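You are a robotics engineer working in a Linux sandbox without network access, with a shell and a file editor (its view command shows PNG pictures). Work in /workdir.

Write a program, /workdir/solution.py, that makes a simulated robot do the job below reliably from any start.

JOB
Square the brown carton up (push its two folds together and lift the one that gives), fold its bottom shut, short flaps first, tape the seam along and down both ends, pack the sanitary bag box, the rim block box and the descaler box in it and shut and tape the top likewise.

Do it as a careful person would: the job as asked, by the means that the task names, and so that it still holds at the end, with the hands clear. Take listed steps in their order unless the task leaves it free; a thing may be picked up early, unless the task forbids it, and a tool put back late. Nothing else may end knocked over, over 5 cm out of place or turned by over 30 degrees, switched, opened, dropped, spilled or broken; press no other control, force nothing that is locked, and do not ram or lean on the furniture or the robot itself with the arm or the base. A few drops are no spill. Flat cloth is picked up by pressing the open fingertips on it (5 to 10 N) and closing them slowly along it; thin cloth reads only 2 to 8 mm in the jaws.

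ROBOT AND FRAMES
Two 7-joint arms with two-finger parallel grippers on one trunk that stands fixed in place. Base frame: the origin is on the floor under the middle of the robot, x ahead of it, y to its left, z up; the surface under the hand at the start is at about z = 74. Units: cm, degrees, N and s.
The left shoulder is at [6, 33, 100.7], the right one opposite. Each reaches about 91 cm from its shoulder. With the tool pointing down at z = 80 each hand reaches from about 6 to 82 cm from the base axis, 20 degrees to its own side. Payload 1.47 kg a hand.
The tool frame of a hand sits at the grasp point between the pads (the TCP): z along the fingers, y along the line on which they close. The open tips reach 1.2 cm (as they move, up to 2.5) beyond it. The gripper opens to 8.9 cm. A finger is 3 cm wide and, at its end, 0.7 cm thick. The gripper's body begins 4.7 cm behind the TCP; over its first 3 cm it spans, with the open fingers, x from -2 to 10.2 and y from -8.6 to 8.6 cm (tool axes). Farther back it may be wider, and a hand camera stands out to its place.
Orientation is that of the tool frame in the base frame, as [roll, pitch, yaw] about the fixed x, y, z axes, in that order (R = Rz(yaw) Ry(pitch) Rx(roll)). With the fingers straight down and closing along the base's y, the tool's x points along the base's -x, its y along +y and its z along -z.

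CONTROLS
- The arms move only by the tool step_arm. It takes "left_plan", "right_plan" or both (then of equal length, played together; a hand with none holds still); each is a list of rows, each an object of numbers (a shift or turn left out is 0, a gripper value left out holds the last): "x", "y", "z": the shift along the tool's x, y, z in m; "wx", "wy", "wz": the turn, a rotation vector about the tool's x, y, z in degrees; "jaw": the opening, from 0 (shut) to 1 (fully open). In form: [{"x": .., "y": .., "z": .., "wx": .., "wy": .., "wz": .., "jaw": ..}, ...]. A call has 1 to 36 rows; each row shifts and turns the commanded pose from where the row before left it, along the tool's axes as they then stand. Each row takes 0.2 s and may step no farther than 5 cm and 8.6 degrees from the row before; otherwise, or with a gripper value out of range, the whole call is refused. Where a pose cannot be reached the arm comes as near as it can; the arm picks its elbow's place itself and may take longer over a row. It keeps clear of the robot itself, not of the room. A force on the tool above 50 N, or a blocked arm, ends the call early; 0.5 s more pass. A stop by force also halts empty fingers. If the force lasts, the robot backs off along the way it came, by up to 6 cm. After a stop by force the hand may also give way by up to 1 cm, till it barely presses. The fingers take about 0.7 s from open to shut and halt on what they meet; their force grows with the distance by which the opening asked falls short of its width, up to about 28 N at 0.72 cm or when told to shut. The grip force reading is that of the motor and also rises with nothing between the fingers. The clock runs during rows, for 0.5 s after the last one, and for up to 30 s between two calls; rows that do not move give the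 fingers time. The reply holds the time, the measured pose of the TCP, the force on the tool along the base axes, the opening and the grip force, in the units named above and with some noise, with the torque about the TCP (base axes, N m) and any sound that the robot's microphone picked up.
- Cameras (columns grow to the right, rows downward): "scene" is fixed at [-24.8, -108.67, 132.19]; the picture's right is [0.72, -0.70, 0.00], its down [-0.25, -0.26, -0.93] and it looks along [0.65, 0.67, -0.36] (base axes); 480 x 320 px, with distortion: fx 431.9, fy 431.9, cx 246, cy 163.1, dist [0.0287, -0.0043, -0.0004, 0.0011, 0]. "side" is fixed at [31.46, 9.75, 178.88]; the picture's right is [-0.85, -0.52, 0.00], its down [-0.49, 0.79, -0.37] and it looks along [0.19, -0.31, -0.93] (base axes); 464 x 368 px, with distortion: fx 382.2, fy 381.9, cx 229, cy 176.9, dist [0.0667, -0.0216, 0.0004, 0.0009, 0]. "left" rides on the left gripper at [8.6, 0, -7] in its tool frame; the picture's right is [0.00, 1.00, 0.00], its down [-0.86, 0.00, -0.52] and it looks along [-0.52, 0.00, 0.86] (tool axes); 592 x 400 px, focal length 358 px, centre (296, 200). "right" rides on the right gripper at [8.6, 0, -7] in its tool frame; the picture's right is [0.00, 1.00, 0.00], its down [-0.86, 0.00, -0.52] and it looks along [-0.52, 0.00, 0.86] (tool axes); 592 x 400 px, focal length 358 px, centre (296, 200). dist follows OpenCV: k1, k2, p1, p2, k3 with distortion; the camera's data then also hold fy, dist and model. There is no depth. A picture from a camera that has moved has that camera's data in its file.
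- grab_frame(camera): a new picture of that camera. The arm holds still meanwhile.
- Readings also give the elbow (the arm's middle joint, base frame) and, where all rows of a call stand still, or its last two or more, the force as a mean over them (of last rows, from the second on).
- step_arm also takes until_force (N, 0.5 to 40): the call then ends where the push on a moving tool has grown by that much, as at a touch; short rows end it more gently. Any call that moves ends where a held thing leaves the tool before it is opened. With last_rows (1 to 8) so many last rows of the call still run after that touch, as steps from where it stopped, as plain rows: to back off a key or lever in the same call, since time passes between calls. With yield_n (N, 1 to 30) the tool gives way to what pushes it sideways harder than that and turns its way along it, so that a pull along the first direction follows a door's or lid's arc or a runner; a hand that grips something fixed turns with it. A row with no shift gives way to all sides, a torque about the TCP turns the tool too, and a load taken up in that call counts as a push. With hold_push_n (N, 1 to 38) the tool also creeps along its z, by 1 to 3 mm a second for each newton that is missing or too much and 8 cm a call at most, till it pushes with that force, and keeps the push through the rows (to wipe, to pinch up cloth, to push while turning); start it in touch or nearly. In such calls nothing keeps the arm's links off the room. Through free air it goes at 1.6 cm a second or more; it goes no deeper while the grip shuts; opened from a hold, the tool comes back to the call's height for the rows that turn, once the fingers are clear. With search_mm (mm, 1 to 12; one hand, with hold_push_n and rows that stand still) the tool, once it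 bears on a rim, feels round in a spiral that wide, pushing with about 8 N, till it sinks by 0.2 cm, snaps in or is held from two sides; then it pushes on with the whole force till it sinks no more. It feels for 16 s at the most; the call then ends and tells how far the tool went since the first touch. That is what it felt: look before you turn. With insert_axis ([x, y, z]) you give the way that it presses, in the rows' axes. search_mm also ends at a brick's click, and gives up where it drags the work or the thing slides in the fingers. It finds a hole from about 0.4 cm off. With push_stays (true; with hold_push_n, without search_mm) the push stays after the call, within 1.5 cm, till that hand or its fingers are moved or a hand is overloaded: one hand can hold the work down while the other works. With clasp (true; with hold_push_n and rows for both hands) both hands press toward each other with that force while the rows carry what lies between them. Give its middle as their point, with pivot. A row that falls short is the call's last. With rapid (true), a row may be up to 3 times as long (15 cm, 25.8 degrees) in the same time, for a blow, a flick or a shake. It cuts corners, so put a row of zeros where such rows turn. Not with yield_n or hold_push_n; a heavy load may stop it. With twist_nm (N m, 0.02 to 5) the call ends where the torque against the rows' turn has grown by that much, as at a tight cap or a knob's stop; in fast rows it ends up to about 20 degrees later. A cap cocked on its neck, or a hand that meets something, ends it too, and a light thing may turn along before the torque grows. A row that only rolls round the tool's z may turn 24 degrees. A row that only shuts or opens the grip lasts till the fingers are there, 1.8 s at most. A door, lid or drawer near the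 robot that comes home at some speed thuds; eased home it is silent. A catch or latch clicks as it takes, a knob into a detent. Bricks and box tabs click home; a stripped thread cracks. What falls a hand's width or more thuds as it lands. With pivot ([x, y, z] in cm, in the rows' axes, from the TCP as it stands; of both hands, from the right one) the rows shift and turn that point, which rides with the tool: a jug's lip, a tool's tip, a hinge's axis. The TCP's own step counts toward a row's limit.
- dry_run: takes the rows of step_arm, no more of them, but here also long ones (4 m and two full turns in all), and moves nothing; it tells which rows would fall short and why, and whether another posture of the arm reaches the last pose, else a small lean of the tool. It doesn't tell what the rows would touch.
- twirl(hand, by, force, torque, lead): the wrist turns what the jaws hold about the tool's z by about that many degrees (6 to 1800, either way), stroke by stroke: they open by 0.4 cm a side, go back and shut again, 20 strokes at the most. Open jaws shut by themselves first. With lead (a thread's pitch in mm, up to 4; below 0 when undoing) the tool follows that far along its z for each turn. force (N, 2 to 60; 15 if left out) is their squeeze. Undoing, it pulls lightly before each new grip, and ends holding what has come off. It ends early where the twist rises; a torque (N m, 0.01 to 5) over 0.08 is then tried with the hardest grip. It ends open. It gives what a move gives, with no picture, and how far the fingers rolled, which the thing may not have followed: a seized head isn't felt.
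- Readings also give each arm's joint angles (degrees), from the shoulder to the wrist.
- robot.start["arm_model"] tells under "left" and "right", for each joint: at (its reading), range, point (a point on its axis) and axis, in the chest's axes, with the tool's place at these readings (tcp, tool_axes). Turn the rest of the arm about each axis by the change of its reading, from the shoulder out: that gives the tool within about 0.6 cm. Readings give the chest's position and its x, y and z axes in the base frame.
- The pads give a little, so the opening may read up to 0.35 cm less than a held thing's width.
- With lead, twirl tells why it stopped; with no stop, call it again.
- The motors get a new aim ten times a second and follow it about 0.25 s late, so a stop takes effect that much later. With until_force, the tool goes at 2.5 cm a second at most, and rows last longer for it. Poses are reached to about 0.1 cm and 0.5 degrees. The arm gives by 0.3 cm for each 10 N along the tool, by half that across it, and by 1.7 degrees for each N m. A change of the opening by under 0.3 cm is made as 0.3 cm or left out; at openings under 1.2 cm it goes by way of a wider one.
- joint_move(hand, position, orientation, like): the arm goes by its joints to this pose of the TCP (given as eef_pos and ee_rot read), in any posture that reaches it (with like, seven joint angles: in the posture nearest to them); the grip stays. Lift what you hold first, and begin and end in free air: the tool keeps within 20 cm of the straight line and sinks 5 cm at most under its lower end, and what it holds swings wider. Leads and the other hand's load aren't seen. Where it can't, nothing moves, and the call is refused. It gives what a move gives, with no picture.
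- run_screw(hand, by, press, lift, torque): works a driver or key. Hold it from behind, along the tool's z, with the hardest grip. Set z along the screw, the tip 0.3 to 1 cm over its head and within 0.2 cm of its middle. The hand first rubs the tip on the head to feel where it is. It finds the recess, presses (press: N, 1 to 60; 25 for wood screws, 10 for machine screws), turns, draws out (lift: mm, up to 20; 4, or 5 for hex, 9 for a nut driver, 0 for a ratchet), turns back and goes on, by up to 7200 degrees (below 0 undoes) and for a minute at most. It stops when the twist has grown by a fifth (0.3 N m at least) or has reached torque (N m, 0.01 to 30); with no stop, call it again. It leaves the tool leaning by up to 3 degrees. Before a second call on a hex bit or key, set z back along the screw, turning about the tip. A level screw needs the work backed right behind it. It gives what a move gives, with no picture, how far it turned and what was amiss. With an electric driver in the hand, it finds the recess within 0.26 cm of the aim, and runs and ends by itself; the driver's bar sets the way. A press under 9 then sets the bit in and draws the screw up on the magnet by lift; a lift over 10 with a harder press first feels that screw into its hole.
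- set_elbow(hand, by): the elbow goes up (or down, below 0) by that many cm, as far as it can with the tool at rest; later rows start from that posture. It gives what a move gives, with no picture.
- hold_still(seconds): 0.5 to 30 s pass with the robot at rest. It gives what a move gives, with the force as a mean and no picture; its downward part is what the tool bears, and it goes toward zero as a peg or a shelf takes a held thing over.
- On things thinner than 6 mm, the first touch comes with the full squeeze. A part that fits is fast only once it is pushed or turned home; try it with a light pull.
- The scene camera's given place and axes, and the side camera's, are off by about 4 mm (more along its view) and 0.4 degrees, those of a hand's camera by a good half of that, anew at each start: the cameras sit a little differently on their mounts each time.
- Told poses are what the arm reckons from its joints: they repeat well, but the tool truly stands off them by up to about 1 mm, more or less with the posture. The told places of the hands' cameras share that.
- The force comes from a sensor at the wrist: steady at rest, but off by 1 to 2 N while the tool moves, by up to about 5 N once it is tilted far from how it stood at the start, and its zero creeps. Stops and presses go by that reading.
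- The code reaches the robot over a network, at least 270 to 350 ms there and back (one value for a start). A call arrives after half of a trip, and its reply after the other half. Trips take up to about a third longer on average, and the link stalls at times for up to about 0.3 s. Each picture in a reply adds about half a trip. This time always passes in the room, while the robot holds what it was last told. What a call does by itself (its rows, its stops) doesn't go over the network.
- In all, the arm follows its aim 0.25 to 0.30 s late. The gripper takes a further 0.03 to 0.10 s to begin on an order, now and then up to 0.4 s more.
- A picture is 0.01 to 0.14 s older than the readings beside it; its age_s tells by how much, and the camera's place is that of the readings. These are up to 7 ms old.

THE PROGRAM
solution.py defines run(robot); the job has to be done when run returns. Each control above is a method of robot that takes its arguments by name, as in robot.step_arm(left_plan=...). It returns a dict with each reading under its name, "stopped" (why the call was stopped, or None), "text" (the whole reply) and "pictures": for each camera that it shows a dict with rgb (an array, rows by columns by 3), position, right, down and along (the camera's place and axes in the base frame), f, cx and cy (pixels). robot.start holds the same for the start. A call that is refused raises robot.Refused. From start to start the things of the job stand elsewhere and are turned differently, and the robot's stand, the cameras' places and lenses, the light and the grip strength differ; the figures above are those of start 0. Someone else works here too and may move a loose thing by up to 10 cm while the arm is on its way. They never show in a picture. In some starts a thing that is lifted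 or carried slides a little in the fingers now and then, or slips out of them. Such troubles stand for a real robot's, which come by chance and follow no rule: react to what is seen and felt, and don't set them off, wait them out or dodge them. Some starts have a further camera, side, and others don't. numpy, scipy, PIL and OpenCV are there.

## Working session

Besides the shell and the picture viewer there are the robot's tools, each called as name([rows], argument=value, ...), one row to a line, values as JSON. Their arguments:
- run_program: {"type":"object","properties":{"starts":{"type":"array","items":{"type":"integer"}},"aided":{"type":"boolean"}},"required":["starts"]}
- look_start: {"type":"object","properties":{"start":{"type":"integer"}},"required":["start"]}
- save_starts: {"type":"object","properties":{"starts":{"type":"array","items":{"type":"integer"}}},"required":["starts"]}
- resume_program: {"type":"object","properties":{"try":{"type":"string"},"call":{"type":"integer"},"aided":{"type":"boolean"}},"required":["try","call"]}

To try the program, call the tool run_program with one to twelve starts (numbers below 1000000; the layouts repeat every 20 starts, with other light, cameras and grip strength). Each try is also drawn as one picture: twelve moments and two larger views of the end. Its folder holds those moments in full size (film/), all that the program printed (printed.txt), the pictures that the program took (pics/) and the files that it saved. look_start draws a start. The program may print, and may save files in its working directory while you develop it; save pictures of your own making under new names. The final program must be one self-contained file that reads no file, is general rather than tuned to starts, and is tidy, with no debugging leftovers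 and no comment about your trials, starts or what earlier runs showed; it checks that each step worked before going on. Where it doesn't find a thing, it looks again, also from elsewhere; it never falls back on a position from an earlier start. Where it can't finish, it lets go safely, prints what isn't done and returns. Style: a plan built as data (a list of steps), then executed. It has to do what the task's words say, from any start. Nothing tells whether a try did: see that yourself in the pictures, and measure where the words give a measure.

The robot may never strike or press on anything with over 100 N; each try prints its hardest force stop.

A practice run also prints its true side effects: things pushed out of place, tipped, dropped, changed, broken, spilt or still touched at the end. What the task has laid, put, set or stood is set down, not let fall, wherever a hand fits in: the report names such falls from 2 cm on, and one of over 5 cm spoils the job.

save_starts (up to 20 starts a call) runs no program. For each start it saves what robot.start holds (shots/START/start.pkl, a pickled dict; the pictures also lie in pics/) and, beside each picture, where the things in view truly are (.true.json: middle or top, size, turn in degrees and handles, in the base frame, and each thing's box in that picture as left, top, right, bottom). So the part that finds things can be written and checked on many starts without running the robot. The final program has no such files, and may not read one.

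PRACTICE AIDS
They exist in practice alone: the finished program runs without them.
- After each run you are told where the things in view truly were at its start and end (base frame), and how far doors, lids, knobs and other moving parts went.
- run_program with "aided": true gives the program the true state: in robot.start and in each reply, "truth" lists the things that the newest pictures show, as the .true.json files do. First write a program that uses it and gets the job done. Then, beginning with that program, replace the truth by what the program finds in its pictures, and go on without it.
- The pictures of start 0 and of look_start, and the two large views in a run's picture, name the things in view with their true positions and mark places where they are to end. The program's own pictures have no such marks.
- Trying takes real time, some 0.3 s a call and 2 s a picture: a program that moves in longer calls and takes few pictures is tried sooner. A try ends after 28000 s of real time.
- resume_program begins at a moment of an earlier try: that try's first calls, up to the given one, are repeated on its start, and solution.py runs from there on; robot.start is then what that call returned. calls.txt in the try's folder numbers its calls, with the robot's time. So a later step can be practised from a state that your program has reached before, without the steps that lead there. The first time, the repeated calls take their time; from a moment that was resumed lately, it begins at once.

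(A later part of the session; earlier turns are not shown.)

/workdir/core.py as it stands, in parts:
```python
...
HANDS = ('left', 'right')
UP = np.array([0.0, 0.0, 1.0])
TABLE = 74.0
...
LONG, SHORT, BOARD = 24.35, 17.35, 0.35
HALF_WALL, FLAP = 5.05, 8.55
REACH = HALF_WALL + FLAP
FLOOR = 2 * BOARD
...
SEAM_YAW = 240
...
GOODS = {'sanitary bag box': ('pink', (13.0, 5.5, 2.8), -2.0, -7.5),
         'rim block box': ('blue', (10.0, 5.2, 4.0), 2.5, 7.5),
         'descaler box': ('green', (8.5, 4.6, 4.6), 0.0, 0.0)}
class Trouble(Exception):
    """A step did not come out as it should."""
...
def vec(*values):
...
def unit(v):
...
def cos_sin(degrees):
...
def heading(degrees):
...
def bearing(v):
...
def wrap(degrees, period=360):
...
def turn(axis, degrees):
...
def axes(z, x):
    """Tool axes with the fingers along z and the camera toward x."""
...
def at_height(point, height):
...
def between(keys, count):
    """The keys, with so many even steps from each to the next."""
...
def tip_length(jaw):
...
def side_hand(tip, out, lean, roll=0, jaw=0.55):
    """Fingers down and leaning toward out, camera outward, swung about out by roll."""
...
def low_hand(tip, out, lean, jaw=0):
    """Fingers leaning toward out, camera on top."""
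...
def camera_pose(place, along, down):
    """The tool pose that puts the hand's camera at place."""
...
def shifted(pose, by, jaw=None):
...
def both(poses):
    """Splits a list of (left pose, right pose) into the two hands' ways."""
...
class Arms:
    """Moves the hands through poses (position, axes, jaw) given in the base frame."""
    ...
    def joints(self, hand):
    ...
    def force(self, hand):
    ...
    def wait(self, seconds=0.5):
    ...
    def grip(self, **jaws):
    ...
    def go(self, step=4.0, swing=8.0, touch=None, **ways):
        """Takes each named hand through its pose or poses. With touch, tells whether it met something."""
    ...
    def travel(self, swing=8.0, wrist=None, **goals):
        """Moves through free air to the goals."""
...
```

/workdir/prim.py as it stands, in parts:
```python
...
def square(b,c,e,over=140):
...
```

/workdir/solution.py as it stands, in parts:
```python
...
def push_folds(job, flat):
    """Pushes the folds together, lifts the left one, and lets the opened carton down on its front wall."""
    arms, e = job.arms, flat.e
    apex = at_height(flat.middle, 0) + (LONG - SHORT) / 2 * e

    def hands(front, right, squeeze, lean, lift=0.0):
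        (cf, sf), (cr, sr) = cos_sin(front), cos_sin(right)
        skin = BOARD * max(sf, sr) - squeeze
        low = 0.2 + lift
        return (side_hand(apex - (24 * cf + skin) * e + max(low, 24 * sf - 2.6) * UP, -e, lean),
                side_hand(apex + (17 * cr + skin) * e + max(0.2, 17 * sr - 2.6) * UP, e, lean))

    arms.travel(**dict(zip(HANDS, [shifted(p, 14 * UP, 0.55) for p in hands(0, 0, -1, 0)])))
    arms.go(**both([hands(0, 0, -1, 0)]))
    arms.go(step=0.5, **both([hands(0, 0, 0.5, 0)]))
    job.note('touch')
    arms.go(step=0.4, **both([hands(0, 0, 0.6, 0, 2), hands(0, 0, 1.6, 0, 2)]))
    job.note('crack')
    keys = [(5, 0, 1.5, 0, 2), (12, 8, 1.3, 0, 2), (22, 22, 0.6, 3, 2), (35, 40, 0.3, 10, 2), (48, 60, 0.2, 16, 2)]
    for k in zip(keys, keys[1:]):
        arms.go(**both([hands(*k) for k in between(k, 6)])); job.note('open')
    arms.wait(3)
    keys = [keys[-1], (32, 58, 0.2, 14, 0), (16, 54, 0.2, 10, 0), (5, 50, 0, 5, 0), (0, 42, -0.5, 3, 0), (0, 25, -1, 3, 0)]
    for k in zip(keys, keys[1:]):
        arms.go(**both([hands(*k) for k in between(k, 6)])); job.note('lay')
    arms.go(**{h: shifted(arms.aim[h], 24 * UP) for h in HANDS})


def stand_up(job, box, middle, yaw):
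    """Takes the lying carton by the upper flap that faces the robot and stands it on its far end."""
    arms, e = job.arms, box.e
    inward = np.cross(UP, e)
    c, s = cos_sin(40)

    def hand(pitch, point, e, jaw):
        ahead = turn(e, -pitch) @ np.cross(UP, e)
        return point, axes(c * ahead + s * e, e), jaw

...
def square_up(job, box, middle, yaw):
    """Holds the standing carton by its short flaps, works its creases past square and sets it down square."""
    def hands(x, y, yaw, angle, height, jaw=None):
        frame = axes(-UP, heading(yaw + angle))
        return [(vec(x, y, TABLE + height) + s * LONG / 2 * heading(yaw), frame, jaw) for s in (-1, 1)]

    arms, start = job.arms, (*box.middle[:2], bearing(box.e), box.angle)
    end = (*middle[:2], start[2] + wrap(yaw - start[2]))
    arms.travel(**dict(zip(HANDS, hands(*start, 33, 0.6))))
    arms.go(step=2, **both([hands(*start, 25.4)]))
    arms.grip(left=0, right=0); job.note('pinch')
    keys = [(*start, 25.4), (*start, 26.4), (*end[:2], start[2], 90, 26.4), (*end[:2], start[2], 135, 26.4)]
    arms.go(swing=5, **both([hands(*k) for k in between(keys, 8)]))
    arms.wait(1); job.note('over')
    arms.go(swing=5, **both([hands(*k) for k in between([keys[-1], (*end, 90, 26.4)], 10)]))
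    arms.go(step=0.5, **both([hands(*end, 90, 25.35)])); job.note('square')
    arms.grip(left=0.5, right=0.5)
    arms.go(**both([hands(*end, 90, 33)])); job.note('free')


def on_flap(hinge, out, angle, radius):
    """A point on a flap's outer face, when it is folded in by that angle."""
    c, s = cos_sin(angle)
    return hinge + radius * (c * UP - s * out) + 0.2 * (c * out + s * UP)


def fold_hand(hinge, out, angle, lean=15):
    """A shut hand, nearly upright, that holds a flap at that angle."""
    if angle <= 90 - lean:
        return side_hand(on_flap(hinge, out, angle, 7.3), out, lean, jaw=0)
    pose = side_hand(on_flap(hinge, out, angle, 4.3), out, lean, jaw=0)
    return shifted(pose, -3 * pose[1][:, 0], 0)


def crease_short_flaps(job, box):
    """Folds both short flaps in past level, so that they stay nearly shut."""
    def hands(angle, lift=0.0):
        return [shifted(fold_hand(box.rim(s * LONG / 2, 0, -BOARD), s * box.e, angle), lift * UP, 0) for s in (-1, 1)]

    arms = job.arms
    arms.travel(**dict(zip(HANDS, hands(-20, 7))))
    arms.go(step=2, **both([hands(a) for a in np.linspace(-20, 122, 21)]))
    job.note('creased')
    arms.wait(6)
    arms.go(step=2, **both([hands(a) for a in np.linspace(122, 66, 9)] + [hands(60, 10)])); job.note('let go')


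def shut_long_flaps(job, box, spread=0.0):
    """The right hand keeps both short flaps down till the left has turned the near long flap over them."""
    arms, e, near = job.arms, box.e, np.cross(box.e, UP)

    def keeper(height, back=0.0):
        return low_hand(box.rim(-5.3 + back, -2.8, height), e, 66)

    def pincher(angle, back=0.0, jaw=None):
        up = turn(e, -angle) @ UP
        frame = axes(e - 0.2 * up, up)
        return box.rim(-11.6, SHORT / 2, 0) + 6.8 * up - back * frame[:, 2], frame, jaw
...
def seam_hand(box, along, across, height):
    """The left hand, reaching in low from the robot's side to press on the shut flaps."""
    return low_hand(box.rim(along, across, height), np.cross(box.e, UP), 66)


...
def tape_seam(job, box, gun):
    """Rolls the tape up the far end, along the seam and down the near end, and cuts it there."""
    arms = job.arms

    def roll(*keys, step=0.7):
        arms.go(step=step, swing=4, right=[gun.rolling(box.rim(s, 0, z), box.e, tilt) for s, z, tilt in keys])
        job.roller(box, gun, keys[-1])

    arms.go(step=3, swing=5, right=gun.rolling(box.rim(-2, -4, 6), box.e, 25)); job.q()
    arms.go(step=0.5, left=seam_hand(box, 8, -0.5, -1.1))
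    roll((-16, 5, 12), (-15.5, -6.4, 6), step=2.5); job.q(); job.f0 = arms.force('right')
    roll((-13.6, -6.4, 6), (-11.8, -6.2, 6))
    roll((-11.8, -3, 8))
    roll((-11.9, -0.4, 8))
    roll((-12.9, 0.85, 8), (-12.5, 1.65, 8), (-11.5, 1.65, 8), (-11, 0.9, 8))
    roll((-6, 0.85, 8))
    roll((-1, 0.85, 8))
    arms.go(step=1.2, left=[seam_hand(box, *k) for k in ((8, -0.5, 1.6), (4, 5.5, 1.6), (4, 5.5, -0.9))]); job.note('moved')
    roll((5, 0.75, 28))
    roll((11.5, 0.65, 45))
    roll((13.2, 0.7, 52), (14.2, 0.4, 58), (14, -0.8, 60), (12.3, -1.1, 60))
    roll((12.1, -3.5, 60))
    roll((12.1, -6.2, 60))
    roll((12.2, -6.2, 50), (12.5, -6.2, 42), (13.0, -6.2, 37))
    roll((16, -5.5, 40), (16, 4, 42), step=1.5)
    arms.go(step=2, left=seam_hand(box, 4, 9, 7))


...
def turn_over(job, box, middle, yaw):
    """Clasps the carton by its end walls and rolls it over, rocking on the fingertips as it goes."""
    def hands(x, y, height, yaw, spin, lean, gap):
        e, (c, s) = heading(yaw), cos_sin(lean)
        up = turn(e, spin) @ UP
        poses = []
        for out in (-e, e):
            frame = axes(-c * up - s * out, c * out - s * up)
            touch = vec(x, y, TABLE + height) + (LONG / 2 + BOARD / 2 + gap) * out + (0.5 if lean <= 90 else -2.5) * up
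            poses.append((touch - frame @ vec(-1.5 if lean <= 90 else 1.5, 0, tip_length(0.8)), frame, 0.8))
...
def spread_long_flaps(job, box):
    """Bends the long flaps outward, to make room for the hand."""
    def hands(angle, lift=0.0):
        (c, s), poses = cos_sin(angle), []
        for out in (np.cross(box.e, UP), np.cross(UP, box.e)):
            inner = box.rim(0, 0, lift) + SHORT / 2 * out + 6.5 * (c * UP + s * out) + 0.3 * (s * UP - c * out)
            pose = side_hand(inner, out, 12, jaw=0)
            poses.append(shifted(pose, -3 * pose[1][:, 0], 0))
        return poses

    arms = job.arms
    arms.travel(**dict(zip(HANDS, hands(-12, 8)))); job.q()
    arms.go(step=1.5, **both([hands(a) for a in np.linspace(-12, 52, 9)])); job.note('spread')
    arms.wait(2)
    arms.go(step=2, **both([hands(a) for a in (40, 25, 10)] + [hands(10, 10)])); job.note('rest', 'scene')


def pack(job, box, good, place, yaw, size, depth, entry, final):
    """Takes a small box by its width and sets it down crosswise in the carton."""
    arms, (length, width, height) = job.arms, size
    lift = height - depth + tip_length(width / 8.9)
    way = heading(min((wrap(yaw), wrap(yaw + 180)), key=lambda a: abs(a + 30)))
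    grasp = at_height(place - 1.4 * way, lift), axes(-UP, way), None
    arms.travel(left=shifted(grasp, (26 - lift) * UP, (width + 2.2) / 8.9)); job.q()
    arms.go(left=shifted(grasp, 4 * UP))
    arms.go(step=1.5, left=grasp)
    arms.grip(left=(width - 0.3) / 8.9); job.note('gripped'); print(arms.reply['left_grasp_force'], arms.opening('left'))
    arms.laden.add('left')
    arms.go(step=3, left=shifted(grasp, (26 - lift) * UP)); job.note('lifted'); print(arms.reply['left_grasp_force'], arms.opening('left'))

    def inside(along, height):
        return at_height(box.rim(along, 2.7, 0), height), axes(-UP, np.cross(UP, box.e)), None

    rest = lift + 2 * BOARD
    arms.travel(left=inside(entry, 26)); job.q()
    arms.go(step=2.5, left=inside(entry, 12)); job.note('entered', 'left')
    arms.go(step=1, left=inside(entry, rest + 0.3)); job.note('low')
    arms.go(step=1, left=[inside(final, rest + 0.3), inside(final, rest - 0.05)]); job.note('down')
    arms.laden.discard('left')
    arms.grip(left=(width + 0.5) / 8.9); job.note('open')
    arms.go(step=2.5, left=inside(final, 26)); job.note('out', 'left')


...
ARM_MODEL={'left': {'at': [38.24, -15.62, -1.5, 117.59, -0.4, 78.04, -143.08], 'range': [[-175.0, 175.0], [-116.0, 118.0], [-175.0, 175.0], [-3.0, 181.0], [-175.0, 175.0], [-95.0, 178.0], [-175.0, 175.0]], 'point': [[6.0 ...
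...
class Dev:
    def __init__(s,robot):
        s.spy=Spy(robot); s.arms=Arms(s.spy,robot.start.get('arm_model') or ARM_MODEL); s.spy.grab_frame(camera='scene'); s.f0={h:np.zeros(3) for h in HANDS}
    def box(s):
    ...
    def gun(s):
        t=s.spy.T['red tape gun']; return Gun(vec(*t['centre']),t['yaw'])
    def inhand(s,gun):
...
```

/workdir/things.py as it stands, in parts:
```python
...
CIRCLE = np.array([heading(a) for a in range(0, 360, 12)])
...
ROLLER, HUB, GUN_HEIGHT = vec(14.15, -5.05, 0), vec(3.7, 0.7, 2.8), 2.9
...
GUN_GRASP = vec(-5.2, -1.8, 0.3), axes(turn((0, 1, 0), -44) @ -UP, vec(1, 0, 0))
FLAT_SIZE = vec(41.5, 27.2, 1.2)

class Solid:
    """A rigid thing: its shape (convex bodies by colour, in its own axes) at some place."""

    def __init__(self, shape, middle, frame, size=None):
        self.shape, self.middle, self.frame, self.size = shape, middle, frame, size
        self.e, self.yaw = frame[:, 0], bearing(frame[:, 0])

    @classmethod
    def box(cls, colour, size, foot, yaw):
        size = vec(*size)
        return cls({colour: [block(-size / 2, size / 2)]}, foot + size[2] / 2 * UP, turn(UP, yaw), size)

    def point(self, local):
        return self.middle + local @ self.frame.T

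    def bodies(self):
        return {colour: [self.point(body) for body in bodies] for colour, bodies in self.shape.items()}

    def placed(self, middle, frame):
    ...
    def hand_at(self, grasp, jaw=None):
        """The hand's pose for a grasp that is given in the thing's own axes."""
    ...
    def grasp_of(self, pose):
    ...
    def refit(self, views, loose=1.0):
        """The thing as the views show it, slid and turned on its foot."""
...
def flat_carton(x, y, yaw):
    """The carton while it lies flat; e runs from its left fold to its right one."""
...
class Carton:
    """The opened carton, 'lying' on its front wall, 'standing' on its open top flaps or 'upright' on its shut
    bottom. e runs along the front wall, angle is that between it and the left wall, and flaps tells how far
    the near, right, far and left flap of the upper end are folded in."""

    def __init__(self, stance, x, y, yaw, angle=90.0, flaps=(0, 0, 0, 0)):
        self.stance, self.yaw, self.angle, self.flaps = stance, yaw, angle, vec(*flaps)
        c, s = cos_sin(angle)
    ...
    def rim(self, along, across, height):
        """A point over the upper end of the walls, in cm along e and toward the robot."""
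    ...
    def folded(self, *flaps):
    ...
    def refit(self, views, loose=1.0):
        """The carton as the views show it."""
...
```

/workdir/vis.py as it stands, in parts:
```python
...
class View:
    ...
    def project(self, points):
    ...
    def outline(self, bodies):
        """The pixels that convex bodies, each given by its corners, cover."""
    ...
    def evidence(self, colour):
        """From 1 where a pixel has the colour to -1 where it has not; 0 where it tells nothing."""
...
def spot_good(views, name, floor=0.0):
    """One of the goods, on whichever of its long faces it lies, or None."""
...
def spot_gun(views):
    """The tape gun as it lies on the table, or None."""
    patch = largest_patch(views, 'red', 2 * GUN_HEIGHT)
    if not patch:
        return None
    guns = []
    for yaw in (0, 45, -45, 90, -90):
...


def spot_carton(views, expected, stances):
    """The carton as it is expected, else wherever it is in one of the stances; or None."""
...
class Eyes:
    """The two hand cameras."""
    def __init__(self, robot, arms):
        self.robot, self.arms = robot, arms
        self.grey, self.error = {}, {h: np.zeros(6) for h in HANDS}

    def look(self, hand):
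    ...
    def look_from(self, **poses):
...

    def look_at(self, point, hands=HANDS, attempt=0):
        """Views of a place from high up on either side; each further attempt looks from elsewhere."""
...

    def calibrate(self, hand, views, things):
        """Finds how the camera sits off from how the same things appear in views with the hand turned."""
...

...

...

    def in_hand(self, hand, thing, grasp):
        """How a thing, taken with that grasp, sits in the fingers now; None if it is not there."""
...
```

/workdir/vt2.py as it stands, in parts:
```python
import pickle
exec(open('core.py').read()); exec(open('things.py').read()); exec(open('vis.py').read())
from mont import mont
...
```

```bash
cd /workdir && python3 - <<'E'
s=open('vis.py').read()
a=s.index("    def look_at(self"); b=s.index("    def calibrate")
s=s[:a]+'''    def seek(self, name, spot, point, way, hands=HANDS, aside=30):
        """What spot finds in views from high up on either side of a point, and from elsewhere if need be."""
        for ahead, wider, height in ((0, 0, 53), (-7, -10, 60), (5, 9, 50)):
            poses = {}
            for h in hands:
                x, y, _ = point + (aside + wider) * (way if h == 'right' else -way)
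                y = np.clip(y, -12, 32) if h == 'left' else np.clip(y, -62, -27)
                place = vec(np.clip(x + ahead, 28, 60), y, TABLE + height)
                poses[h] = camera_pose(place, at_height(point, 9) - place, vec(-1, 0, 0))
            self.views = self.look_from(**poses)
            thing = spot(self.views)
            if thing:
                return thing
        raise Trouble(f'the {name} is not to be seen')

'''+s[b:]
s=s.replace("        self.grey, self.error = {}, {h: np.zeros(6) for h in HANDS}\n","        self.grey, self.error, self.views = {}, {h: np.zeros(6) for h in HANDS}, []\n")
open('vis.py','w').write(s)
s=open('things.py').read()
s=s.replace("FLAT_SIZE = vec(41.5, 27.2, 1.2)","FLAT_SIZE = vec(41.2, 27.2, 1.2)")
s=s.replace('''    """A rigid thing: its shape (convex bodies by colour, in its own axes) at some place."""

''','''    """A rigid thing: its shape (convex bodies by colour, in its own axes) at some place."""

    stance = 'flat'

''')
s=s.replace('''    def bodies(self):
        corners''','''    def local(self, points):
        """Points in cm along e and toward the robot, from the carton's middle."""
        return (points - self.middle) @ np.array([self.e, self.near]).T

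    def bodies(self):
        corners''')
open('things.py','w').write(s)
E
cat > steps.py <<'E'


# ---------------------------------------------------------------- the job

class Job:
    """The robot, and where the things were last seen."""

    def __init__(self, robot):
        self.arms = Arms(robot, robot.start['arm_model'])
        self.eyes = Eyes(robot, self.arms)
        self.box = self.gun = self.gun_place = self.gun_grasp = self.spot = self.taken_at = None
        self.goods = {}

    def see_carton(self, expected=None, hands=HANDS):
        """Looks where and how the carton is."""
        expected = expected or self.box
        stances = ('flat', 'lying', 'standing') + (('upright',) if expected and expected.stance in ('standing', 'upright') else ())
        point, way = (expected.middle, expected.e) if expected else (vec(45, -20, TABLE), heading(270))
        self.box = self.eyes.seek('carton', lambda views: spot_carton(views, expected, stances), point, way, hands)
        self.saw()  #D
        return self.box

    def see_good(self, name):
        point = self.goods[name].middle if name in self.goods else vec(46, 10, TABLE)
        self.goods[name] = self.eyes.seek(name, lambda views: spot_good(views, name), point, heading(270), ['left'], 0)
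        return self.goods[name]

    def see_gun(self):
        point = self.gun.middle if self.gun else vec(48, -50, TABLE)
        self.gun = self.eyes.seek('tape gun', spot_gun, point, heading(270), ['right'], 0)
        return self.gun

    def let_go(self):
        """Sets down what the hands carry, frees them and lifts them clear."""
        arms = self.arms
        arms.wait()
        arms.aim = {h: arms.pose(h) for h in HANDS}
        if self.gun_grasp and arms.opening('right') > 1.2:
            arms.go(step=1.5, right=shifted(arms.aim['right'], 14 * UP))
            put_gun_back(self)
        elif self.taken_at and arms.opening('left') > 2 and arms.reply['left_grasp_force'] > 3:
            high = [(at_height(pose[0], 26), pose[1], None) for pose in (arms.aim['left'], self.taken_at)]
            arms.go(step=3, left=high)
            arms.go(touch=4, left=self.taken_at)
        elif arms.laden and not self.gun_grasp and not self.taken_at:
            arms.go(touch=3, **{h: shifted(arms.aim[h], -5 * UP) for h in arms.laden})
        arms.laden.clear()
        self.gun_grasp = self.taken_at = None
        arms.grip(**{h: np.clip((arms.opening(h) + 0.8) / 8.9, 0.4, 1) for h in HANDS})
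        back = {h: shifted(arms.aim[h], -3 * arms.aim[h][1][:, 2]) for h in HANDS}
        arms.go(step=2, **{h: [pose, shifted(pose, max(0, TABLE + 38 - pose[0][2]) * UP)] for h, pose in back.items()})


def check(condition, trouble):
    if not condition:
        raise Trouble(trouble)


def survey(job):
    """Finds the things, and from views with the hands turned three ways, how the cameras sit."""
    eyes = job.eyes
    places = {'left': vec(46, 10, TABLE), 'right': vec(50, -46, TABLE)}
    outward = {'left': heading(90), 'right': heading(270)}
    turned = eyes.look_from(**{h: camera_pose(places[h] + 48 * UP, -UP, outward[h]) for h in HANDS})
    ahead = eyes.look_from(**{h: camera_pose(places[h] + 56 * UP, -UP, vec(-1, 0, 0)) for h in HANDS})
    job.goods = {name: spot_good([turned[0], ahead[0]], name) or job.see_good(name) for name in GOODS}
    job.gun = spot_gun([turned[1], ahead[1]]) or job.see_gun()
    flat = spot_carton(turned + ahead, None, ['flat']) or job.see_carton()
    marks = {'left': np.mean([good.middle for good in job.goods.values()], 0), 'right': job.gun.point(HUB)}
    near = eyes.look_from(**{h: (at_height(marks[h] + 2 * outward[h], 23), axes(-UP, outward[h]), 1) for h in HANDS})
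    left = eyes.calibrate('left', [turned[0], ahead[0], near[0]], list(job.goods.values()))
    right = eyes.calibrate('right', [turned[1], ahead[1], near[1]], [job.gun])
    job.goods = {name: good.refit(left, 0.5) for name, good in job.goods.items()}
    job.gun, job.box = job.gun.refit(right, 0.5), flat.refit(left + right, 0.5)
    job.saw(left + right, True)  #D


# ---------------------------------------------------------------- squaring up

def room_around(job, x, y, yaw):
    """How far the other things are from the flat carton at that place, and from fingers at its folds."""
    bodies = [body for thing in (*job.goods.values(), job.gun) for part in thing.bodies().values() for body in part]
    points = np.vstack([np.linspace(body, np.roll(body, k, 0), 7).reshape(-1, 3) for body in bodies for k in (2, 4)])
    points = np.vstack([points, job.gun.point(ROLLER + 1.5 * CIRCLE)])
    dx, dy = points[:, 0] - np.asarray(x)[..., None], points[:, 1] - np.asarray(y)[..., None]
    c, s = cos_sin(np.asarray(yaw)[..., None])
    along, across = np.abs(c * dx + s * dy), np.abs(c * dy - s * dx)
    return (np.maximum(along - 20.8, across - 13.6).min(-1), np.maximum(along - 25.0, across - 4.5).min(-1))


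def roomy_place(job):
    """A place close by, within easy reach, at which the hands fit in at both folds."""
    start = vec(*job.box.middle[:2], job.box.yaw % 360)
    grid = np.meshgrid(start[0] + np.arange(-6, 2.1), start[1] + np.arange(-8, 8.1, 0.5), np.arange(258, 279, 5.0))
    places = np.column_stack([values.ravel() for values in grid])
    room = np.min(room_around(job, *places.T), 0)
    on_way = np.min([room_around(job, *(start + k * (places - start)).T)[0] for k in (0.25, 0.5, 0.75)], 0)
    cost = 10 * np.maximum(0, 2 - room) + 30 * np.maximum(0, 0.8 - on_way) + np.abs(places - (44, -20, 268)) @ (0.5, 0.15, 0.1)
    return places[cost.argmin()]


def make_room(job):
    """Slides the flat carton under both hands' fingertips to where there is room at its folds."""
    def hands(x, y, yaw, height):
        e = heading(yaw)
        return [side_hand(vec(x, y, TABLE + height) + s * 11 * e, s * e, 0) for s in (-1, 1)]

    if job.box.stance != 'flat':
        return
    arms, start, end = job.arms, (*job.box.middle[:2], job.box.yaw % 360), roomy_place(job)
    print('drag', vec(*start), end, np.round(room_around(job, *end), 1))  #D
    job.spot = at_height(end, 0)
    if np.abs(end - start) @ (1, 1, 0.3) > 1.5:
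        arms.travel(**dict(zip(HANDS, hands(*start, 14))))
        arms.go(**both([hands(*start, 2.5)]))
        arms.go(step=0.5, **both([hands(*start, 0.55)]))
        job.note('pressed')  #D
        arms.go(step=1.0, swing=3, **both([hands(*k, 0.55) for k in between([start, end], 6)]))
        arms.go(step=2.0, **both([hands(*end, 8)]))
    flat = job.see_carton(flat_carton(*end))
    check(flat.stance == 'flat' and np.abs(vec(*flat.middle[:2], flat.yaw % 360) - end) @ (1, 1, 0.3) < 3,
          'the flat carton did not come to its place')


def push_folds(job):
    """Pushes the folds together, lifts the left one, and lets the opened carton down on its front wall."""
    if job.box.stance != 'flat':
        return
    arms, e = job.arms, job.box.e
    apex = at_height(job.box.middle, 0) + (LONG - SHORT) / 2 * e

    def hands(front, right, squeeze, lean, lift=0.0):
        (cf, sf), (cr, sr) = cos_sin(front), cos_sin(right)
        skin = BOARD * max(sf, sr) - squeeze
        return (side_hand(apex - (24 * cf + skin) * e + max(0.2 + lift, 24 * sf - 2.6) * UP, -e, lean),
                side_hand(apex + (17 * cr + skin) * e + max(0.2, 17 * sr - 2.6) * UP, e, lean))

    arms.travel(**dict(zip(HANDS, [shifted(pose, 14 * UP, 0.55) for pose in hands(0, 0, -1, 0)])))
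    arms.go(**both([[shifted(pose, 6 * UP) for pose in hands(0, 0, -1, 0)]]))
    check(not arms.go(touch=8, **both([hands(0, 0, -1, 0)])), 'a hand met something beside a fold')
    arms.go(step=0.5, **both([hands(0, 0, 0.5, 0)]))
    job.note('touch')  #D
    arms.go(step=0.4, **both([hands(0, 0, 0.6, 0, 2), hands(0, 0, 1.6, 0, 2)]))
    job.note('crack')  #D
    opening = [(5, 0, 1.5, 0, 2), (12, 8, 1.3, 0, 2), (22, 22, 0.6, 3, 2), (35, 40, 0.3, 10, 2), (48, 60, 0.2, 16, 2)]
    laying = [opening[-1], (32, 58, 0.2, 14, 0), (16, 54, 0.2, 10, 0), (5, 50, 0, 5, 0), (0, 42, -0.5, 3, 0), (0, 25, -1, 3, 0)]
    arms.go(**both([hands(*k) for k in between(opening, 8)]))
    job.note('open')  #D
    arms.wait(3)
    arms.go(**both([hands(*k) for k in between(laying, 7)]))
    arms.go(**{h: shifted(arms.aim[h], 20 * UP) for h in HANDS})
    box = job.see_carton(Carton('lying', *(apex - 6 * e)[:2], job.box.yaw, 45))
    check(box.stance != 'flat' and box.angle > 25, 'the carton did not open')


def stand_up(job):
    """Takes the lying carton by the upper flap that faces the robot and stands it on its far end."""
    def hand(pitch, point, jaw):
        c, s = cos_sin(40)
        return point, axes(c * turn(e, -pitch) @ -box.near + s * e, e), jaw

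    arms, box, e = job.arms, job.box, job.box.e
    if box.stance != 'lying':
        return
    grasp = hand(12, box.point(0, 1, REACH - 0.6) - 3.5 * e, 0.7)
    arms.travel(left=shifted(grasp, 14 * UP - 7 * grasp[1][:, 2], 0.7))
    arms.go(left=shifted(grasp, -7 * grasp[1][:, 2]))
    arms.go(step=1.5, left=grasp)
    arms.grip(left=0)
    job.note('pinched')  #D
    check(arms.opening('left') > 0.15, 'the fingers missed the flap')
    arms.laden.add('left')
    way = []
    for k in np.linspace(0, 1, 16)[1:]:
        height = np.interp(k, [0, 0.15, 0.5, 0.75, 1], [box.middle[2] - TABLE, 11, 15.5, 16.5, 15.5])
        centre = at_height(box.middle + (job.spot - box.middle) * k, height)
        way.append(hand(12 + 93 * k, centre + turn(e, -90 * k) @ (grasp[0] - box.middle), 0))
    arms.go(step=2.5, swing=5, left=way)
    job.note('turned')  #D
    arms.go(step=0.6, swing=4, left=hand(92, way[-1][0] - 1.7 * UP, 0))
    arms.laden.clear()
    arms.grip(left=0.6)
    arms.go(left=shifted(arms.aim['left'], 6 * UP - 4 * arms.aim['left'][1][:, 2]))
    box = job.see_carton(Carton('standing', *(job.spot + 1.5 * (e + box.near))[:2], box.yaw, box.angle + 10))
    check(box.stance == 'standing', 'the carton does not stand')


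def square_up(job):
    """Holds the standing carton by its short flaps, works its creases past square and sets it down square."""
    def hands(x, y, yaw, angle, height, jaw=None):
        frame = axes(-UP, heading(yaw + angle))
        return [(vec(x, y, TABLE + height) + s * LONG / 2 * heading(yaw), frame, jaw) for s in (-1, 1)]

    arms, box = job.arms, job.box
    start = (*box.middle[:2], box.yaw % 360, box.angle)
    end = (*job.spot[:2], SEAM_YAW)
    past = 135 if box.angle < 90 else 55
    arms.travel(**dict(zip(HANDS, hands(*start, 33, 0.6))))
    arms.go(step=2, **both([hands(*start, 25.4)]))
    arms.grip(left=0, right=0)
    job.note('pinch')  #D
    check(min(map(arms.opening, HANDS)) > 0.15, 'the fingers missed a short flap')
    arms.laden.update(HANDS)
    keys = [(*start, 25.4), (*start, 26.4), (*end[:2], start[2], 90, 26.4), (*end[:2], start[2], past, 26.4)]
    arms.go(swing=5, **both([hands(*k) for k in between(keys, 8)]))
    arms.wait(1)
    job.note('over')  #D
    arms.go(swing=5, **both([hands(*k) for k in between([keys[-1], (*end, 90, 26.4)], 10)]))
    arms.go(step=0.5, **both([hands(*end, 90, 25.35)]))
    arms.laden.clear()
    arms.grip(left=0.5, right=0.5)
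    arms.go(**both([hands(*end, 90, 33)]))
    box = job.see_carton(Carton('standing', *end))
    check(box.stance == 'standing' and abs(box.angle - 90) < 6, 'the carton is not square')


# ---------------------------------------------------------------- shutting and taping

def on_flap(hinge, out, angle, radius):
    """A point on a flap's outer face, when it is folded in by that angle."""
    c, s = cos_sin(angle)
    return hinge + radius * (c * UP - s * out) + 0.2 * (c * out + s * UP)


def fold_hand(hinge, out, angle, lean=15):
    """A shut hand, nearly upright, that holds a flap at that angle."""
    if angle <= 90 - lean:
        return side_hand(on_flap(hinge, out, angle, 7.3), out, lean, jaw=0)
    pose = side_hand(on_flap(hinge, out, angle, 4.3), out, lean, jaw=0)
    return shifted(pose, -3 * pose[1][:, 0], 0)


def seam_hand(box, along, across, height):
    """The left hand, reaching in low from the robot's side to press on the shut flaps."""
    return low_hand(box.rim(along, across, height), box.near, 66)


def fold_short_flaps(job):
    """Folds both short flaps in past level, so that they stay nearly shut."""
    def hands(angle, lift=0.0):
        return [shifted(fold_hand(box.rim(s * LONG / 2, 0, -BOARD), s * box.e, angle), lift * UP, 0) for s in (-1, 1)]

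    arms, box = job.arms, job.box
    arms.travel(**dict(zip(HANDS, hands(-20, 7))))
    arms.go(step=2, **both([hands(a) for a in np.linspace(-20, 122, 21)]))
    job.note('creased')  #D
    arms.wait(6)
    arms.go(step=2, **both([hands(a) for a in np.linspace(122, 66, 9)] + [hands(60, 10)]))
    box = job.see_carton(box.folded(box.flaps[0], 65, box.flaps[2], 65))
    check(min(box.flaps[1::2]) > 35, 'a short flap stands up')


def fold_long_flaps(job):
    """The right hand keeps both short flaps down till the left has turned the near long flap over them.
    Then it folds the far one, and the left hand takes over both at the seam."""
    arms, box = job.arms, job.box
    e, near, near_rest, far_rest = box.e, box.near, box.flaps[0], box.flaps[2]

    def keeper(height, back=0.0):
        return low_hand(box.rim(-5.3 + back, -2.8, height), e, 66)

    def pincher(angle, back=0.0, jaw=None):
        up = turn(e, -angle) @ UP
        frame = axes(e - 0.2 * up, up)
        return box.rim(-11.6, SHORT / 2, 0) + 6.8 * up - back * frame[:, 2], frame, jaw

    def far_hand(angle, lift=0.0):
        return shifted(fold_hand(box.rim(-5, -SHORT / 2, 0), -near, angle), lift * UP, 0)

    def near_hand(angle, lift=0.0):
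        return low_hand(on_flap(box.rim(6, SHORT / 2, 0), near, angle, 7.5) + lift * UP, near, 66)

    arms.travel(left=shifted(pincher(near_rest, 6), 5 * UP, 0.6), right=keeper(14))
    job.q()  #D
    arms.go(step=2, left=[pincher(near_rest, 5), pincher(near_rest)], right=keeper(3.5))
    arms.grip(left=0)
    check(arms.opening('left') > 0.15, 'the fingers missed the near flap')
    arms.go(step=0.8, right=keeper(-1.8))
    job.note('kept')  #D
    arms.go(swing=5, left=[pincher(a) for a in np.linspace(near_rest, 45, 10)])
    job.note('45')  #D
    arms.go(step=1.5, right=[keeper(2, 1), keeper(4, 4), keeper(8, 7), keeper(14, 9)])
    arms.go(swing=5, left=[pincher(a) for a in (50, 55, 60)])
    arms.travel(right=far_hand(far_rest - 20, 8))
    angles = [*np.linspace(far_rest - 20, 45, 10), *np.linspace(50, 90, 6)]
    arms.go(step=1.8, right=[far_hand(a) for a in angles] + [far_hand(90, -0.8)])
    job.note('far 90')  #D
    arms.grip(left=0.3)
    arms.go(step=2, left=[pincher(55, 4), shifted(pincher(50, 7), 8 * UP)])
    arms.travel(left=near_hand(10, 6))
    job.q()  #D
    arms.go(step=1.5, left=[near_hand(a) for a in np.linspace(10, 85, 10)])
    arms.go(step=0.8, left=[seam_hand(box, *k) for k in ((8, 0.2, 0.6), (8, -0.9, 0.6), (8, -0.9, -0.8))])
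    job.note('held')  #D
    arms.go(step=2, right=far_hand(90, 12))
    box = job.see_carton(box.folded(90, 90, 90, 90), ['right'])
    check(min(box.flaps[::2]) > 75, 'a long flap stands up')


def close_in(job, hand, thing, pose_over, spot, lifts):
    """Comes down over a thing by stages and looks at each, in case it has been moved."""
    for _ in range(3):
        for lift in lifts:
            job.arms.travel(**{hand: pose_over(thing, lift)})
            before, thing = thing, spot([job.eyes.look(hand)])
            check(thing, 'a thing is no longer where it was')
            if np.linalg.norm(thing.middle - before.middle) > 1.5 or abs(wrap(thing.yaw - before.yaw, 180)) > 12:
                break
        else:
            return thing
        job.arms.go(**{hand: shifted(job.arms.aim[hand], (lifts[0] - lift) * UP)})
    raise Trouble('a thing does not stay in its place')


def over_gun(gun, grasp, lift, back=0.0, jaw=None):
    place, frame, _ = gun.hand_at(grasp)
    return place + lift * UP - back * frame[:, 2], frame, jaw


def take_gun(job):
    """Takes the tape gun by its handle, and looks how it sits in the hand."""
    arms = job.arms
    gun = job.gun = close_in(job, 'right', job.see_gun(), lambda gun, lift: over_gun(gun, GUN_GRASP, lift, 7, 0.55),
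                             spot_gun, (10,))
    job.saw_thing('red tape gun', gun)  #D
    job.gun_place = job.gun_place or gun
    arms.go(step=2.5, right=over_gun(gun, GUN_GRASP, 1, 7))
    arms.go(step=2, right=gun.hand_at(GUN_GRASP))
    arms.grip(right=0)
    check(1.5 < arms.opening('right') < 2.8, 'the fingers missed the handle')
    job.gun_grasp = GUN_GRASP
    arms.laden.add('right')
    arms.go(step=1.5, right=over_gun(gun, GUN_GRASP, 5))
    arms.go(step=3, right=over_gun(gun, GUN_GRASP, 24))
    arms.go(step=3, swing=5, right=rolling(job, -2, -4, 6, 25))
    grasp = job.eyes.in_hand('right', gun, GUN_GRASP)
    job.inhand(grasp)  #D
    check(grasp, 'the tape gun does not sit right in the hand')
    job.gun_grasp = grasp


def rolling(job, along, across, height, tilt):
    """The hand's pose with the roller there over the carton, and the handle tilted from upright along the seam."""
    side = -job.box.near
    ahead = turn(side, tilt) @ -UP
    frame = np.column_stack([ahead, np.cross(side, ahead), side])
    return job.gun.placed(job.box.rim(along, across, height) - frame @ ROLLER, frame).hand_at(job.gun_grasp)


def tape_seam(job):
    """Rolls the tape up the far end, along the seam and down the near end, and cuts it there."""
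    def roll(*keys, step=0.7):
        arms.go(step=step, swing=4, right=[rolling(job, along, 0, height, tilt) for along, height, tilt in keys])
        job.roller(keys[-1])  #D

    arms, box = job.arms, job.box
    arms.go(step=0.5, left=seam_hand(box, 8, -0.7, -1.1))
    roll((-16, 5, 12), (-15.5, -6.4, 6), step=2.5)
    job.q(); job.f0 = arms.force('right')  #D
    roll((-13.6, -6.4, 6), (-11.8, -6.2, 6))
    roll((-11.8, -3, 8), (-11.9, -0.4, 8))
    roll((-12.9, 0.85, 8), (-12.5, 1.65, 8), (-11.5, 1.65, 8), (-11, 0.9, 8), (-6, 0.85, 8), (-1, 0.85, 8))
    arms.go(step=1.2, left=[seam_hand(box, *k) for k in ((8, -0.5, 1.6), (4, 5.5, 1.6), (4, 5.5, -0.9))])
    roll((5, 0.75, 28), (11.5, 0.65, 45))
    roll((13.2, 0.7, 52), (14.2, 0.4, 58), (14, -0.8, 60), (12.3, -1.1, 60), (12.1, -3.5, 60), (12.1, -6.2, 60))
    roll((12.2, -6.2, 50), (12.5, -6.2, 42), (13.0, -6.2, 37))
    roll((16, -5.5, 40), (16, 4, 42), step=1.5)
    arms.go(step=2, left=seam_hand(box, 4, 9, 7))


def put_gun_back(job):
    arms, gun = job.arms, job.gun_place
    grasp = job.eyes.in_hand('right', gun, job.gun_grasp) or job.gun_grasp
    job.inhand(grasp)  #D
    arms.go(step=3, swing=5, right=over_gun(gun, grasp, 20))
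    arms.go(step=3, right=over_gun(gun, grasp, 3))
    arms.go(step=0.5, right=gun.hand_at(grasp))
    job.note('gun down')  #D
    arms.laden.discard('right')
    job.gun, job.gun_grasp = gun, None
    arms.grip(right=0.5)
    arms.go(step=2, right=[over_gun(gun, grasp, 1, 7), over_gun(gun, grasp, 14, 9)])


def taped(views, points):
    """The share of the points at which a view shows tape."""
    shown = []
    for view in views:
        columns, rows = np.round(view.project(points)).astype(int).T
        tape = view.evidence('tape')
        shown.append(tape[np.clip(rows, 0, tape.shape[0] - 1), np.clip(columns, 0, tape.shape[1] - 1)] > 0)
    return np.any(shown, 0).mean()


def check_seam(job):
    box = job.see_carton(job.box.folded(90, 90, 90, 90))
    views = job.eyes.views
    seam = taped(views, np.array([box.rim(s, t, 0.2) for s in np.arange(-11, 11.1) for t in (-0.8, 0.8)]))
    ends = [taped([view], np.array([box.rim(s * 12.4, t, -z) for t in (-0.8, 0.8) for z in (1, 1.7, 2.4, 3.1)]))
            for s, view in zip((-1, 1), views)]
    print('tape', round(seam, 2), ends)  #D


# ---------------------------------------------------------------- turning over and packing

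def turn_over(job):
    """Clasps the carton by its end walls and rolls it over, rocking on the fingertips as it goes."""
    def hands(x, y, height, yaw, spin, lean, gap):
        e, (c, s) = heading(yaw), cos_sin(lean)
        up = turn(e, spin) @ UP
        poses = []
        for out in (-e, e):
            frame = axes(-c * up - s * out, c * out - s * up)
            touch = vec(x, y, TABLE + height) + (LONG / 2 + BOARD / 2 + gap) * out + (0.5 if lean <= 90 else -2.5) * up
            poses.append((touch - frame @ vec(-1.5 if lean <= 90 else 1.5, 0, tip_length(0.8)), frame, 0.8))
        return poses

    def clearing(spin):
        c, s = cos_sin(spin)
        return max((REACH * c if c > 0 else -(HALF_WALL + 0.3) * c) + (SHORT / 2 + 0.2) * s + 1.5, 6 + 8.7 * s)

    arms, box, squeeze, level = job.arms, job.box, -0.7, 260
    if box.stance == 'upright':
        return
    x, y, start, spot, rest = *box.middle[:2], box.yaw % 360, job.spot[:2], HALF_WALL + 0.3
    arms.travel(**dict(zip(HANDS, hands(x, y, REACH + 12, start, 0, 35, 4))))
    arms.go(step=3, **both([hands(x, y, REACH, start, 0, 35, gap) for gap in (3, 0.8)]))
    arms.go(step=0.4, **both([hands(x, y, REACH, start, 0, 35, squeeze)]))
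    job.note('clasped')  #D
    keys = [(x, y, REACH, start, 0, 35, squeeze), (x, y, REACH + 1.5, start, 0, 35, squeeze),
            (*spot, REACH + 1.5, level, 0, 50, squeeze)]
    arms.go(step=1.5, swing=5, **both([hands(*k) for k in between(keys, 5)]))
    for part in np.split(np.linspace(5, 180, 36), 2):
        arms.go(step=2, swing=6, **both([hands(*spot, clearing(a), level, a, 50 + a * 68 / 180, squeeze) for a in part]))
        job.note('spin'); job.q()  #D
    keys = [(*spot, rest + 1.5, level, 180, 118, squeeze), (*spot, rest + 1.5, SEAM_YAW, 180, 118, squeeze)]
    arms.go(step=2, swing=4, **both([hands(*k) for k in between(keys, 5)]))
    arms.go(step=0.4, **both([hands(*spot, rest - 0.2, SEAM_YAW, 180, 118, gap) for gap in (squeeze, 0.6)]))
    arms.go(step=3, **both([hands(*spot, rest + lift, SEAM_YAW, 180, 118, 3) for lift in (1, 18)]))
    check(job.see_carton(Carton('upright', *spot, SEAM_YAW)).stance == 'upright', 'the carton is not turned over')


def spread_long_flaps(job):
    """Bends the long flaps outward, to make room for the hand."""
    def hands(angle, lift=0.0):
        (c, s), poses = cos_sin(angle), []
        for out in (box.near, -box.near):
            inner = box.rim(0, 0, lift) + SHORT / 2 * out + 6.5 * (c * UP + s * out) + 0.3 * (s * UP - c * out)
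            pose = side_hand(inner, out, 12, jaw=0)
            poses.append(shifted(pose, -3 * pose[1][:, 0], 0))
        return poses

    arms, box = job.arms, job.box
    arms.travel(**dict(zip(HANDS, hands(-12, 8))))
    job.q()  #D
    arms.go(step=1.5, **both([hands(a) for a in np.linspace(-12, 52, 9)]))
    job.note('spread')  #D
    arms.wait(2)
    arms.go(step=2, **both([hands(a) for a in (40, 25, 10)] + [hands(10, 10)]))
    box = job.see_carton(box.folded(-25, 0, -25, 0))
    check(max(box.flaps[::2]) < -14, 'the long flaps are still in the way')


def packing_hand(tip, way, jaw=None):
    """The left hand with its fingertips at tip, leaning so that camera and wrist fit between the long walls."""
    c, s = cos_sin(14)
    frame = axes(s * way - c * UP, way)
    return tip - 2.3 * frame[:, 2], frame, jaw


def pick_up(job, name):
    """Takes a small box by its width."""
    def over(good, lift, jaw=None):
        way = heading(wrap(good.yaw + 30, 180) - 30)
        return packing_hand(at_height(good.middle, max(0.9, good.size[2] - 2.8) + lift), way, jaw)

    arms = job.arms
    good = close_in(job, 'left', job.see_good(name), lambda good, lift: over(good, lift, (good.size[1] + 1.8) / 8.9),
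                    lambda views: spot_good(views, name), (22, 7))
    job.saw_thing(name, good)  #D
    job.goods[name], pose = good, over(good, 0)
    check(not arms.go(touch=5, left=[over(good, 5), pose]), f'the fingers met something at the {name}')
    arms.grip(left=(good.size[1] - 0.45) / 8.9)
    print('  grip', arms.reply['left_grasp_force'], arms.opening('left'))  #D
    check(arms.reply['left_grasp_force'] > 4, f'the fingers missed the {name}')
    job.taken_at = pose
    arms.laden.add('left')
    arms.go(step=3, left=over(good, 23))
    return good.grasp_of(pose)


def pack(job, name):
    """Sets a small box down crosswise in the carton and pushes it to its place."""
    def hand(along, height, across=0.0, jaw=None):
        return packing_hand(at_height(box.rim(along, across, 0), FLOOR + height), -box.near, jaw)

    arms, box, (entry, final) = job.arms, job.box, GOODS[name][2:]
    grasp = pick_up(job, name)
    good = job.goods[name]
    _, width, height = good.size
    depth = max(0.9, height - 2.8)
    arms.travel(left=hand(entry, 23))
    seen = job.eyes.in_hand('left', good, grasp)
    job.inhand(seen, grasp, name)  #D
    check(seen, f'the {name} does not sit right in the hand')
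    slid = (grasp[1].T @ (grasp[0] - seen[0]))[0]
    across = 0.3 + np.clip(slid, -0.8, 0.8)
    arms.go(step=2.5, left=[hand(entry, 21, across), hand(entry, depth + 11, across)])
    arms.go(touch=5, left=hand(entry, depth - 0.1, across))
    job.note('down')  #D
    check(arms.pose('left')[0][2] < hand(entry, depth + 1.6)[0][2], f'the {name} does not go down into the carton')
    arms.laden.clear()
    job.taken_at = None
    arms.grip(left=(width + 0.9) / 8.9)
    arms.go(step=2, left=hand(entry, height + 1.5, 0.3))
    if final != entry:
        sense = np.sign(final)
        beside, end = entry - sense * (width / 2 + 2.2), final - sense * (width / 2 + 0.8)
        arms.go(step=2, left=hand(beside, height + 1.5, 0.3))
        arms.grip(left=0)
        arms.go(touch=5, left=hand(beside, 1.1, 0.3))
        arms.go(step=0.8, left=hand(end, 1.1, 0.3))
        job.note('pushed')  #D
        arms.go(step=2, left=hand(end - sense, 3, 0.3))
    arms.go(step=2.5, left=[shifted(arms.aim['left'], 12 * UP), hand(final / 2, 23, 0.3, 1)])
    good = spot_good([job.eyes.look('left')], name, FLOOR)
    check(good and np.all(np.abs(box.local(good.middle)) < (LONG / 2, SHORT / 2)), f'the {name} is not in the carton')
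    job.saw_thing(name, good); print('  in box', box.local(good.middle), round(wrap(good.yaw - box.yaw - 90, 180)))  #D
    job.goods[name] = good


# ---------------------------------------------------------------- the plan

Step = namedtuple('Step', 'name action arguments back', defaults=((), 0))


def closing(end):
    return [Step(f'fold the short {end} flaps in', fold_short_flaps),
            Step(f'fold the long {end} flaps shut', fold_long_flaps, back=1),
            Step(f'take the tape gun for the {end}', take_gun, back=2),
            Step(f'tape the {end} seam', tape_seam, back=3),
            Step(f'put the tape gun back after the {end}', put_gun_back),
            Step(f'check the {end} seam', check_seam)]


PLAN = [Step('find the things', survey),
        Step('make room at the folds', make_room),
        Step('push the folds together and lift the one that gives', push_folds, back=1),
        Step('stand the carton up', stand_up, back=2),
        Step('square the carton', square_up, back=3),
        *closing('bottom'),
        Step('turn the carton over', turn_over),
        Step('spread the long flaps', spread_long_flaps),
        *[Step(f'pack the {name}', pack, (name,)) for name in GOODS],
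        *closing('top')]
E
cat > dev.py <<'E'


import pickle, traceback, time
np.set_printoptions(precision=1, suppress=True, linewidth=170)
E
grep '^ARM_MODEL' old/c4/dev.py >> dev.py; cat >> dev.py <<'E'
class Spy:
    """robot wrapper that keeps the truth"""
    def __init__(s,robot):
        s.r=robot; s.T={}; s.start=dict(robot.start); s.start.setdefault('arm_model',ARM_MODEL); s.Refused=robot.Refused; s.keep(robot.start); s.n=0
    def keep(s,r):
        for t in r.get('truth') or []: s.T[t['name'].replace('brown carton ','')]=t
        if r.get('stopped') and 'left the tool' not in r['stopped']: print('   STOP',r['stopped'][:150])
        return r
    def __getattr__(s,k):
        f=getattr(s.r,k)
        def g(**kw):
            s.n+=1; return s.keep(f(**kw))
        return g
class Dev(Job):
    def __init__(s,robot):
        s.spy=Spy(robot); Job.__init__(s,s.spy); s.f0=np.zeros(3); s.k=0
    def true(s):
        T=s.spy.T; k=vec(*T['back wall']['centre']); f=vec(*T['brown carton']['centre']); a=-vec(*T['back wall']['axis'])
        e=vec(*T['back wall']['pivot'])-k; e=unit(e-a*(a@e))
        return (f+k)/2,bearing(e)%360,a[2],T['left wall']['now']
    def flaps(s):
        T=s.spy.T
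        return ' '.join(e[0]+':'+','.join(str(int(T[f'{w} {e} flap']['now'])) if f'{w} {e} flap' in T else '?' for w in ('front','right','back','left')) for e in ('bottom','top'))
    def state(s):
        try: m,y,az,th=s.true(); return f"C{m} e{y:.0f} az{az:.1f} th{th:.0f} {s.flaps()}"
        except KeyError: return ''
    def note(s,tag):
        A=s.arms
        print(f"  {tag} {A.reply['clock']:.0f} L{A.force('left').round().astype(int)} R{A.force('right').round().astype(int)} w{A.opening('left'):.1f},{A.opening('right'):.1f}",s.state(),A.sounds[7:60])
    def q(s): print('   q',s.arms.joints('left').round().astype(int),s.arms.joints('right').round().astype(int))
    def dump(s,tag,views,thing):
        s.k+=1
        pickle.dump(dict(views=[dict(rgb=v.rgb,place=v.place,frame=v.frame,known=np.packbits(v.known)) for v in views],grey=s.eyes.grey,T=s.spy.T),open(f'd{s.k:02d}_{tag}.pkl','wb'))
        ims=[]
        for v in views:
            im=v.rgb[...,::-1].copy(); im[v.known==0]//=2
            for bodies in thing.bodies().values():
                cv2.drawContours(im,cv2.findContours(v.outline(bodies),cv2.RETR_LIST,cv2.CHAIN_APPROX_NONE)[0],-1,(0,255,0),1)
            ims.append(im)
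        cv2.imwrite(f'o{s.k:02d}_{tag}.jpg',np.hstack(ims))
    def saw(s,views=None,all=False):
        b=s.box; s.dump(b.stance,views or s.eyes.views,b)
        try: m,y,az,th=s.true(); err=f'err{(b.middle-m)[:2].round(2)} {wrap(b.yaw-y,180):.1f}'
        except KeyError: err=''
        print(f"  saw{s.k} {b.stance} a{b.agreement:.2f} {err}",(f'th{b.angle:.0f} {b.flaps.round().astype(int)}' if b.stance!='flat' else ''),'|',s.state())
        if all:
            for n,g in (*s.goods.items(),('red tape gun',s.gun)): s.saw_thing(n,g)
    def saw_thing(s,n,g):
        t=s.spy.T.get(n)
        print(f"  {n[:8]} {g.middle} {g.yaw:.0f} a{g.agreement:.2f}",f"err{(g.middle-t['centre']).round(2)} {wrap(g.yaw-t['yaw'],180):.1f}" if t else '')
    def roller(s,key):
        A=s.arms; box=s.box; p,R,_=A.pose('right'); g=s.gun_grasp; x=p+R@g[1].T@(ROLLER-g[0])-box.rim(0,0,0); B=np.array([box.e,box.near,UP]); f=A.force('right')-s.f0
        try: m,y,az,th=s.true(); d=f'box{(B@(m-box.middle))[:2]} {wrap(y-box.yaw,180):.0f}'
        except KeyError: d=''
        print('  ',key,'at',B@x,'F',B@f,'L',A.force('left')[2],d,A.sounds[7:50])
    def inhand(s,g,g0=GUN_GRASP,name='red tape gun'):
        h=s.eyes.held; t=s.spy.T.get(name)
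        pitch=lambda g: np.degrees(np.arctan2(abs(g[1][0,2]),-g[1][2,2]))
        print(f'  inhand a{h.agreement:.2f}',(f'{g[0].round(2)} {pitch(g):.1f} nominal {g0[0].round(2)} {pitch(g0):.1f}' if g else None),f"err{(h.frame.T@(h.middle-t['centre'])).round(2)}" if t else '', (h.frame.T@(h.point(vec(-9.3,-1.75,0))-t['handles'][0])).round(2) if t and 'handles' in t else '')
def play(job,steps):
    for st in steps:
        print(f"## {st.name} call {job.spy.n} t={job.arms.reply['clock']:.0f}")
        try: st.action(job,*st.arguments)
        except Trouble as t:
            print('TROUBLE',t); job.note('trouble'); job.q(); job.spy.grab_frame(camera='side' if 'side' in job.spy.start['pictures'] else 'scene'); return False
        pickle.dump({k:(v if not hasattr(v,'__dict__') else None) for k,v in dict(error=job.eyes.error,grey=job.eyes.grey,spot=job.spot).items()},open('state.pkl','wb'))
    print('DONE',job.arms.reply['clock']); return True
E
cat > t.py <<'E'
def run(robot):
    job=Dev(robot); play(job,PLAN[:5])
E
cat > mk.sh <<'E'
cd /workdir; cat core.py things.py vis.py steps.py dev.py t.py > solution.py; python3 -m py_compile solution.py; python3 -m pyflakes solution.py 2>/dev/null; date
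E
sh mk.sh
```

```text
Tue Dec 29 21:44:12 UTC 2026
```

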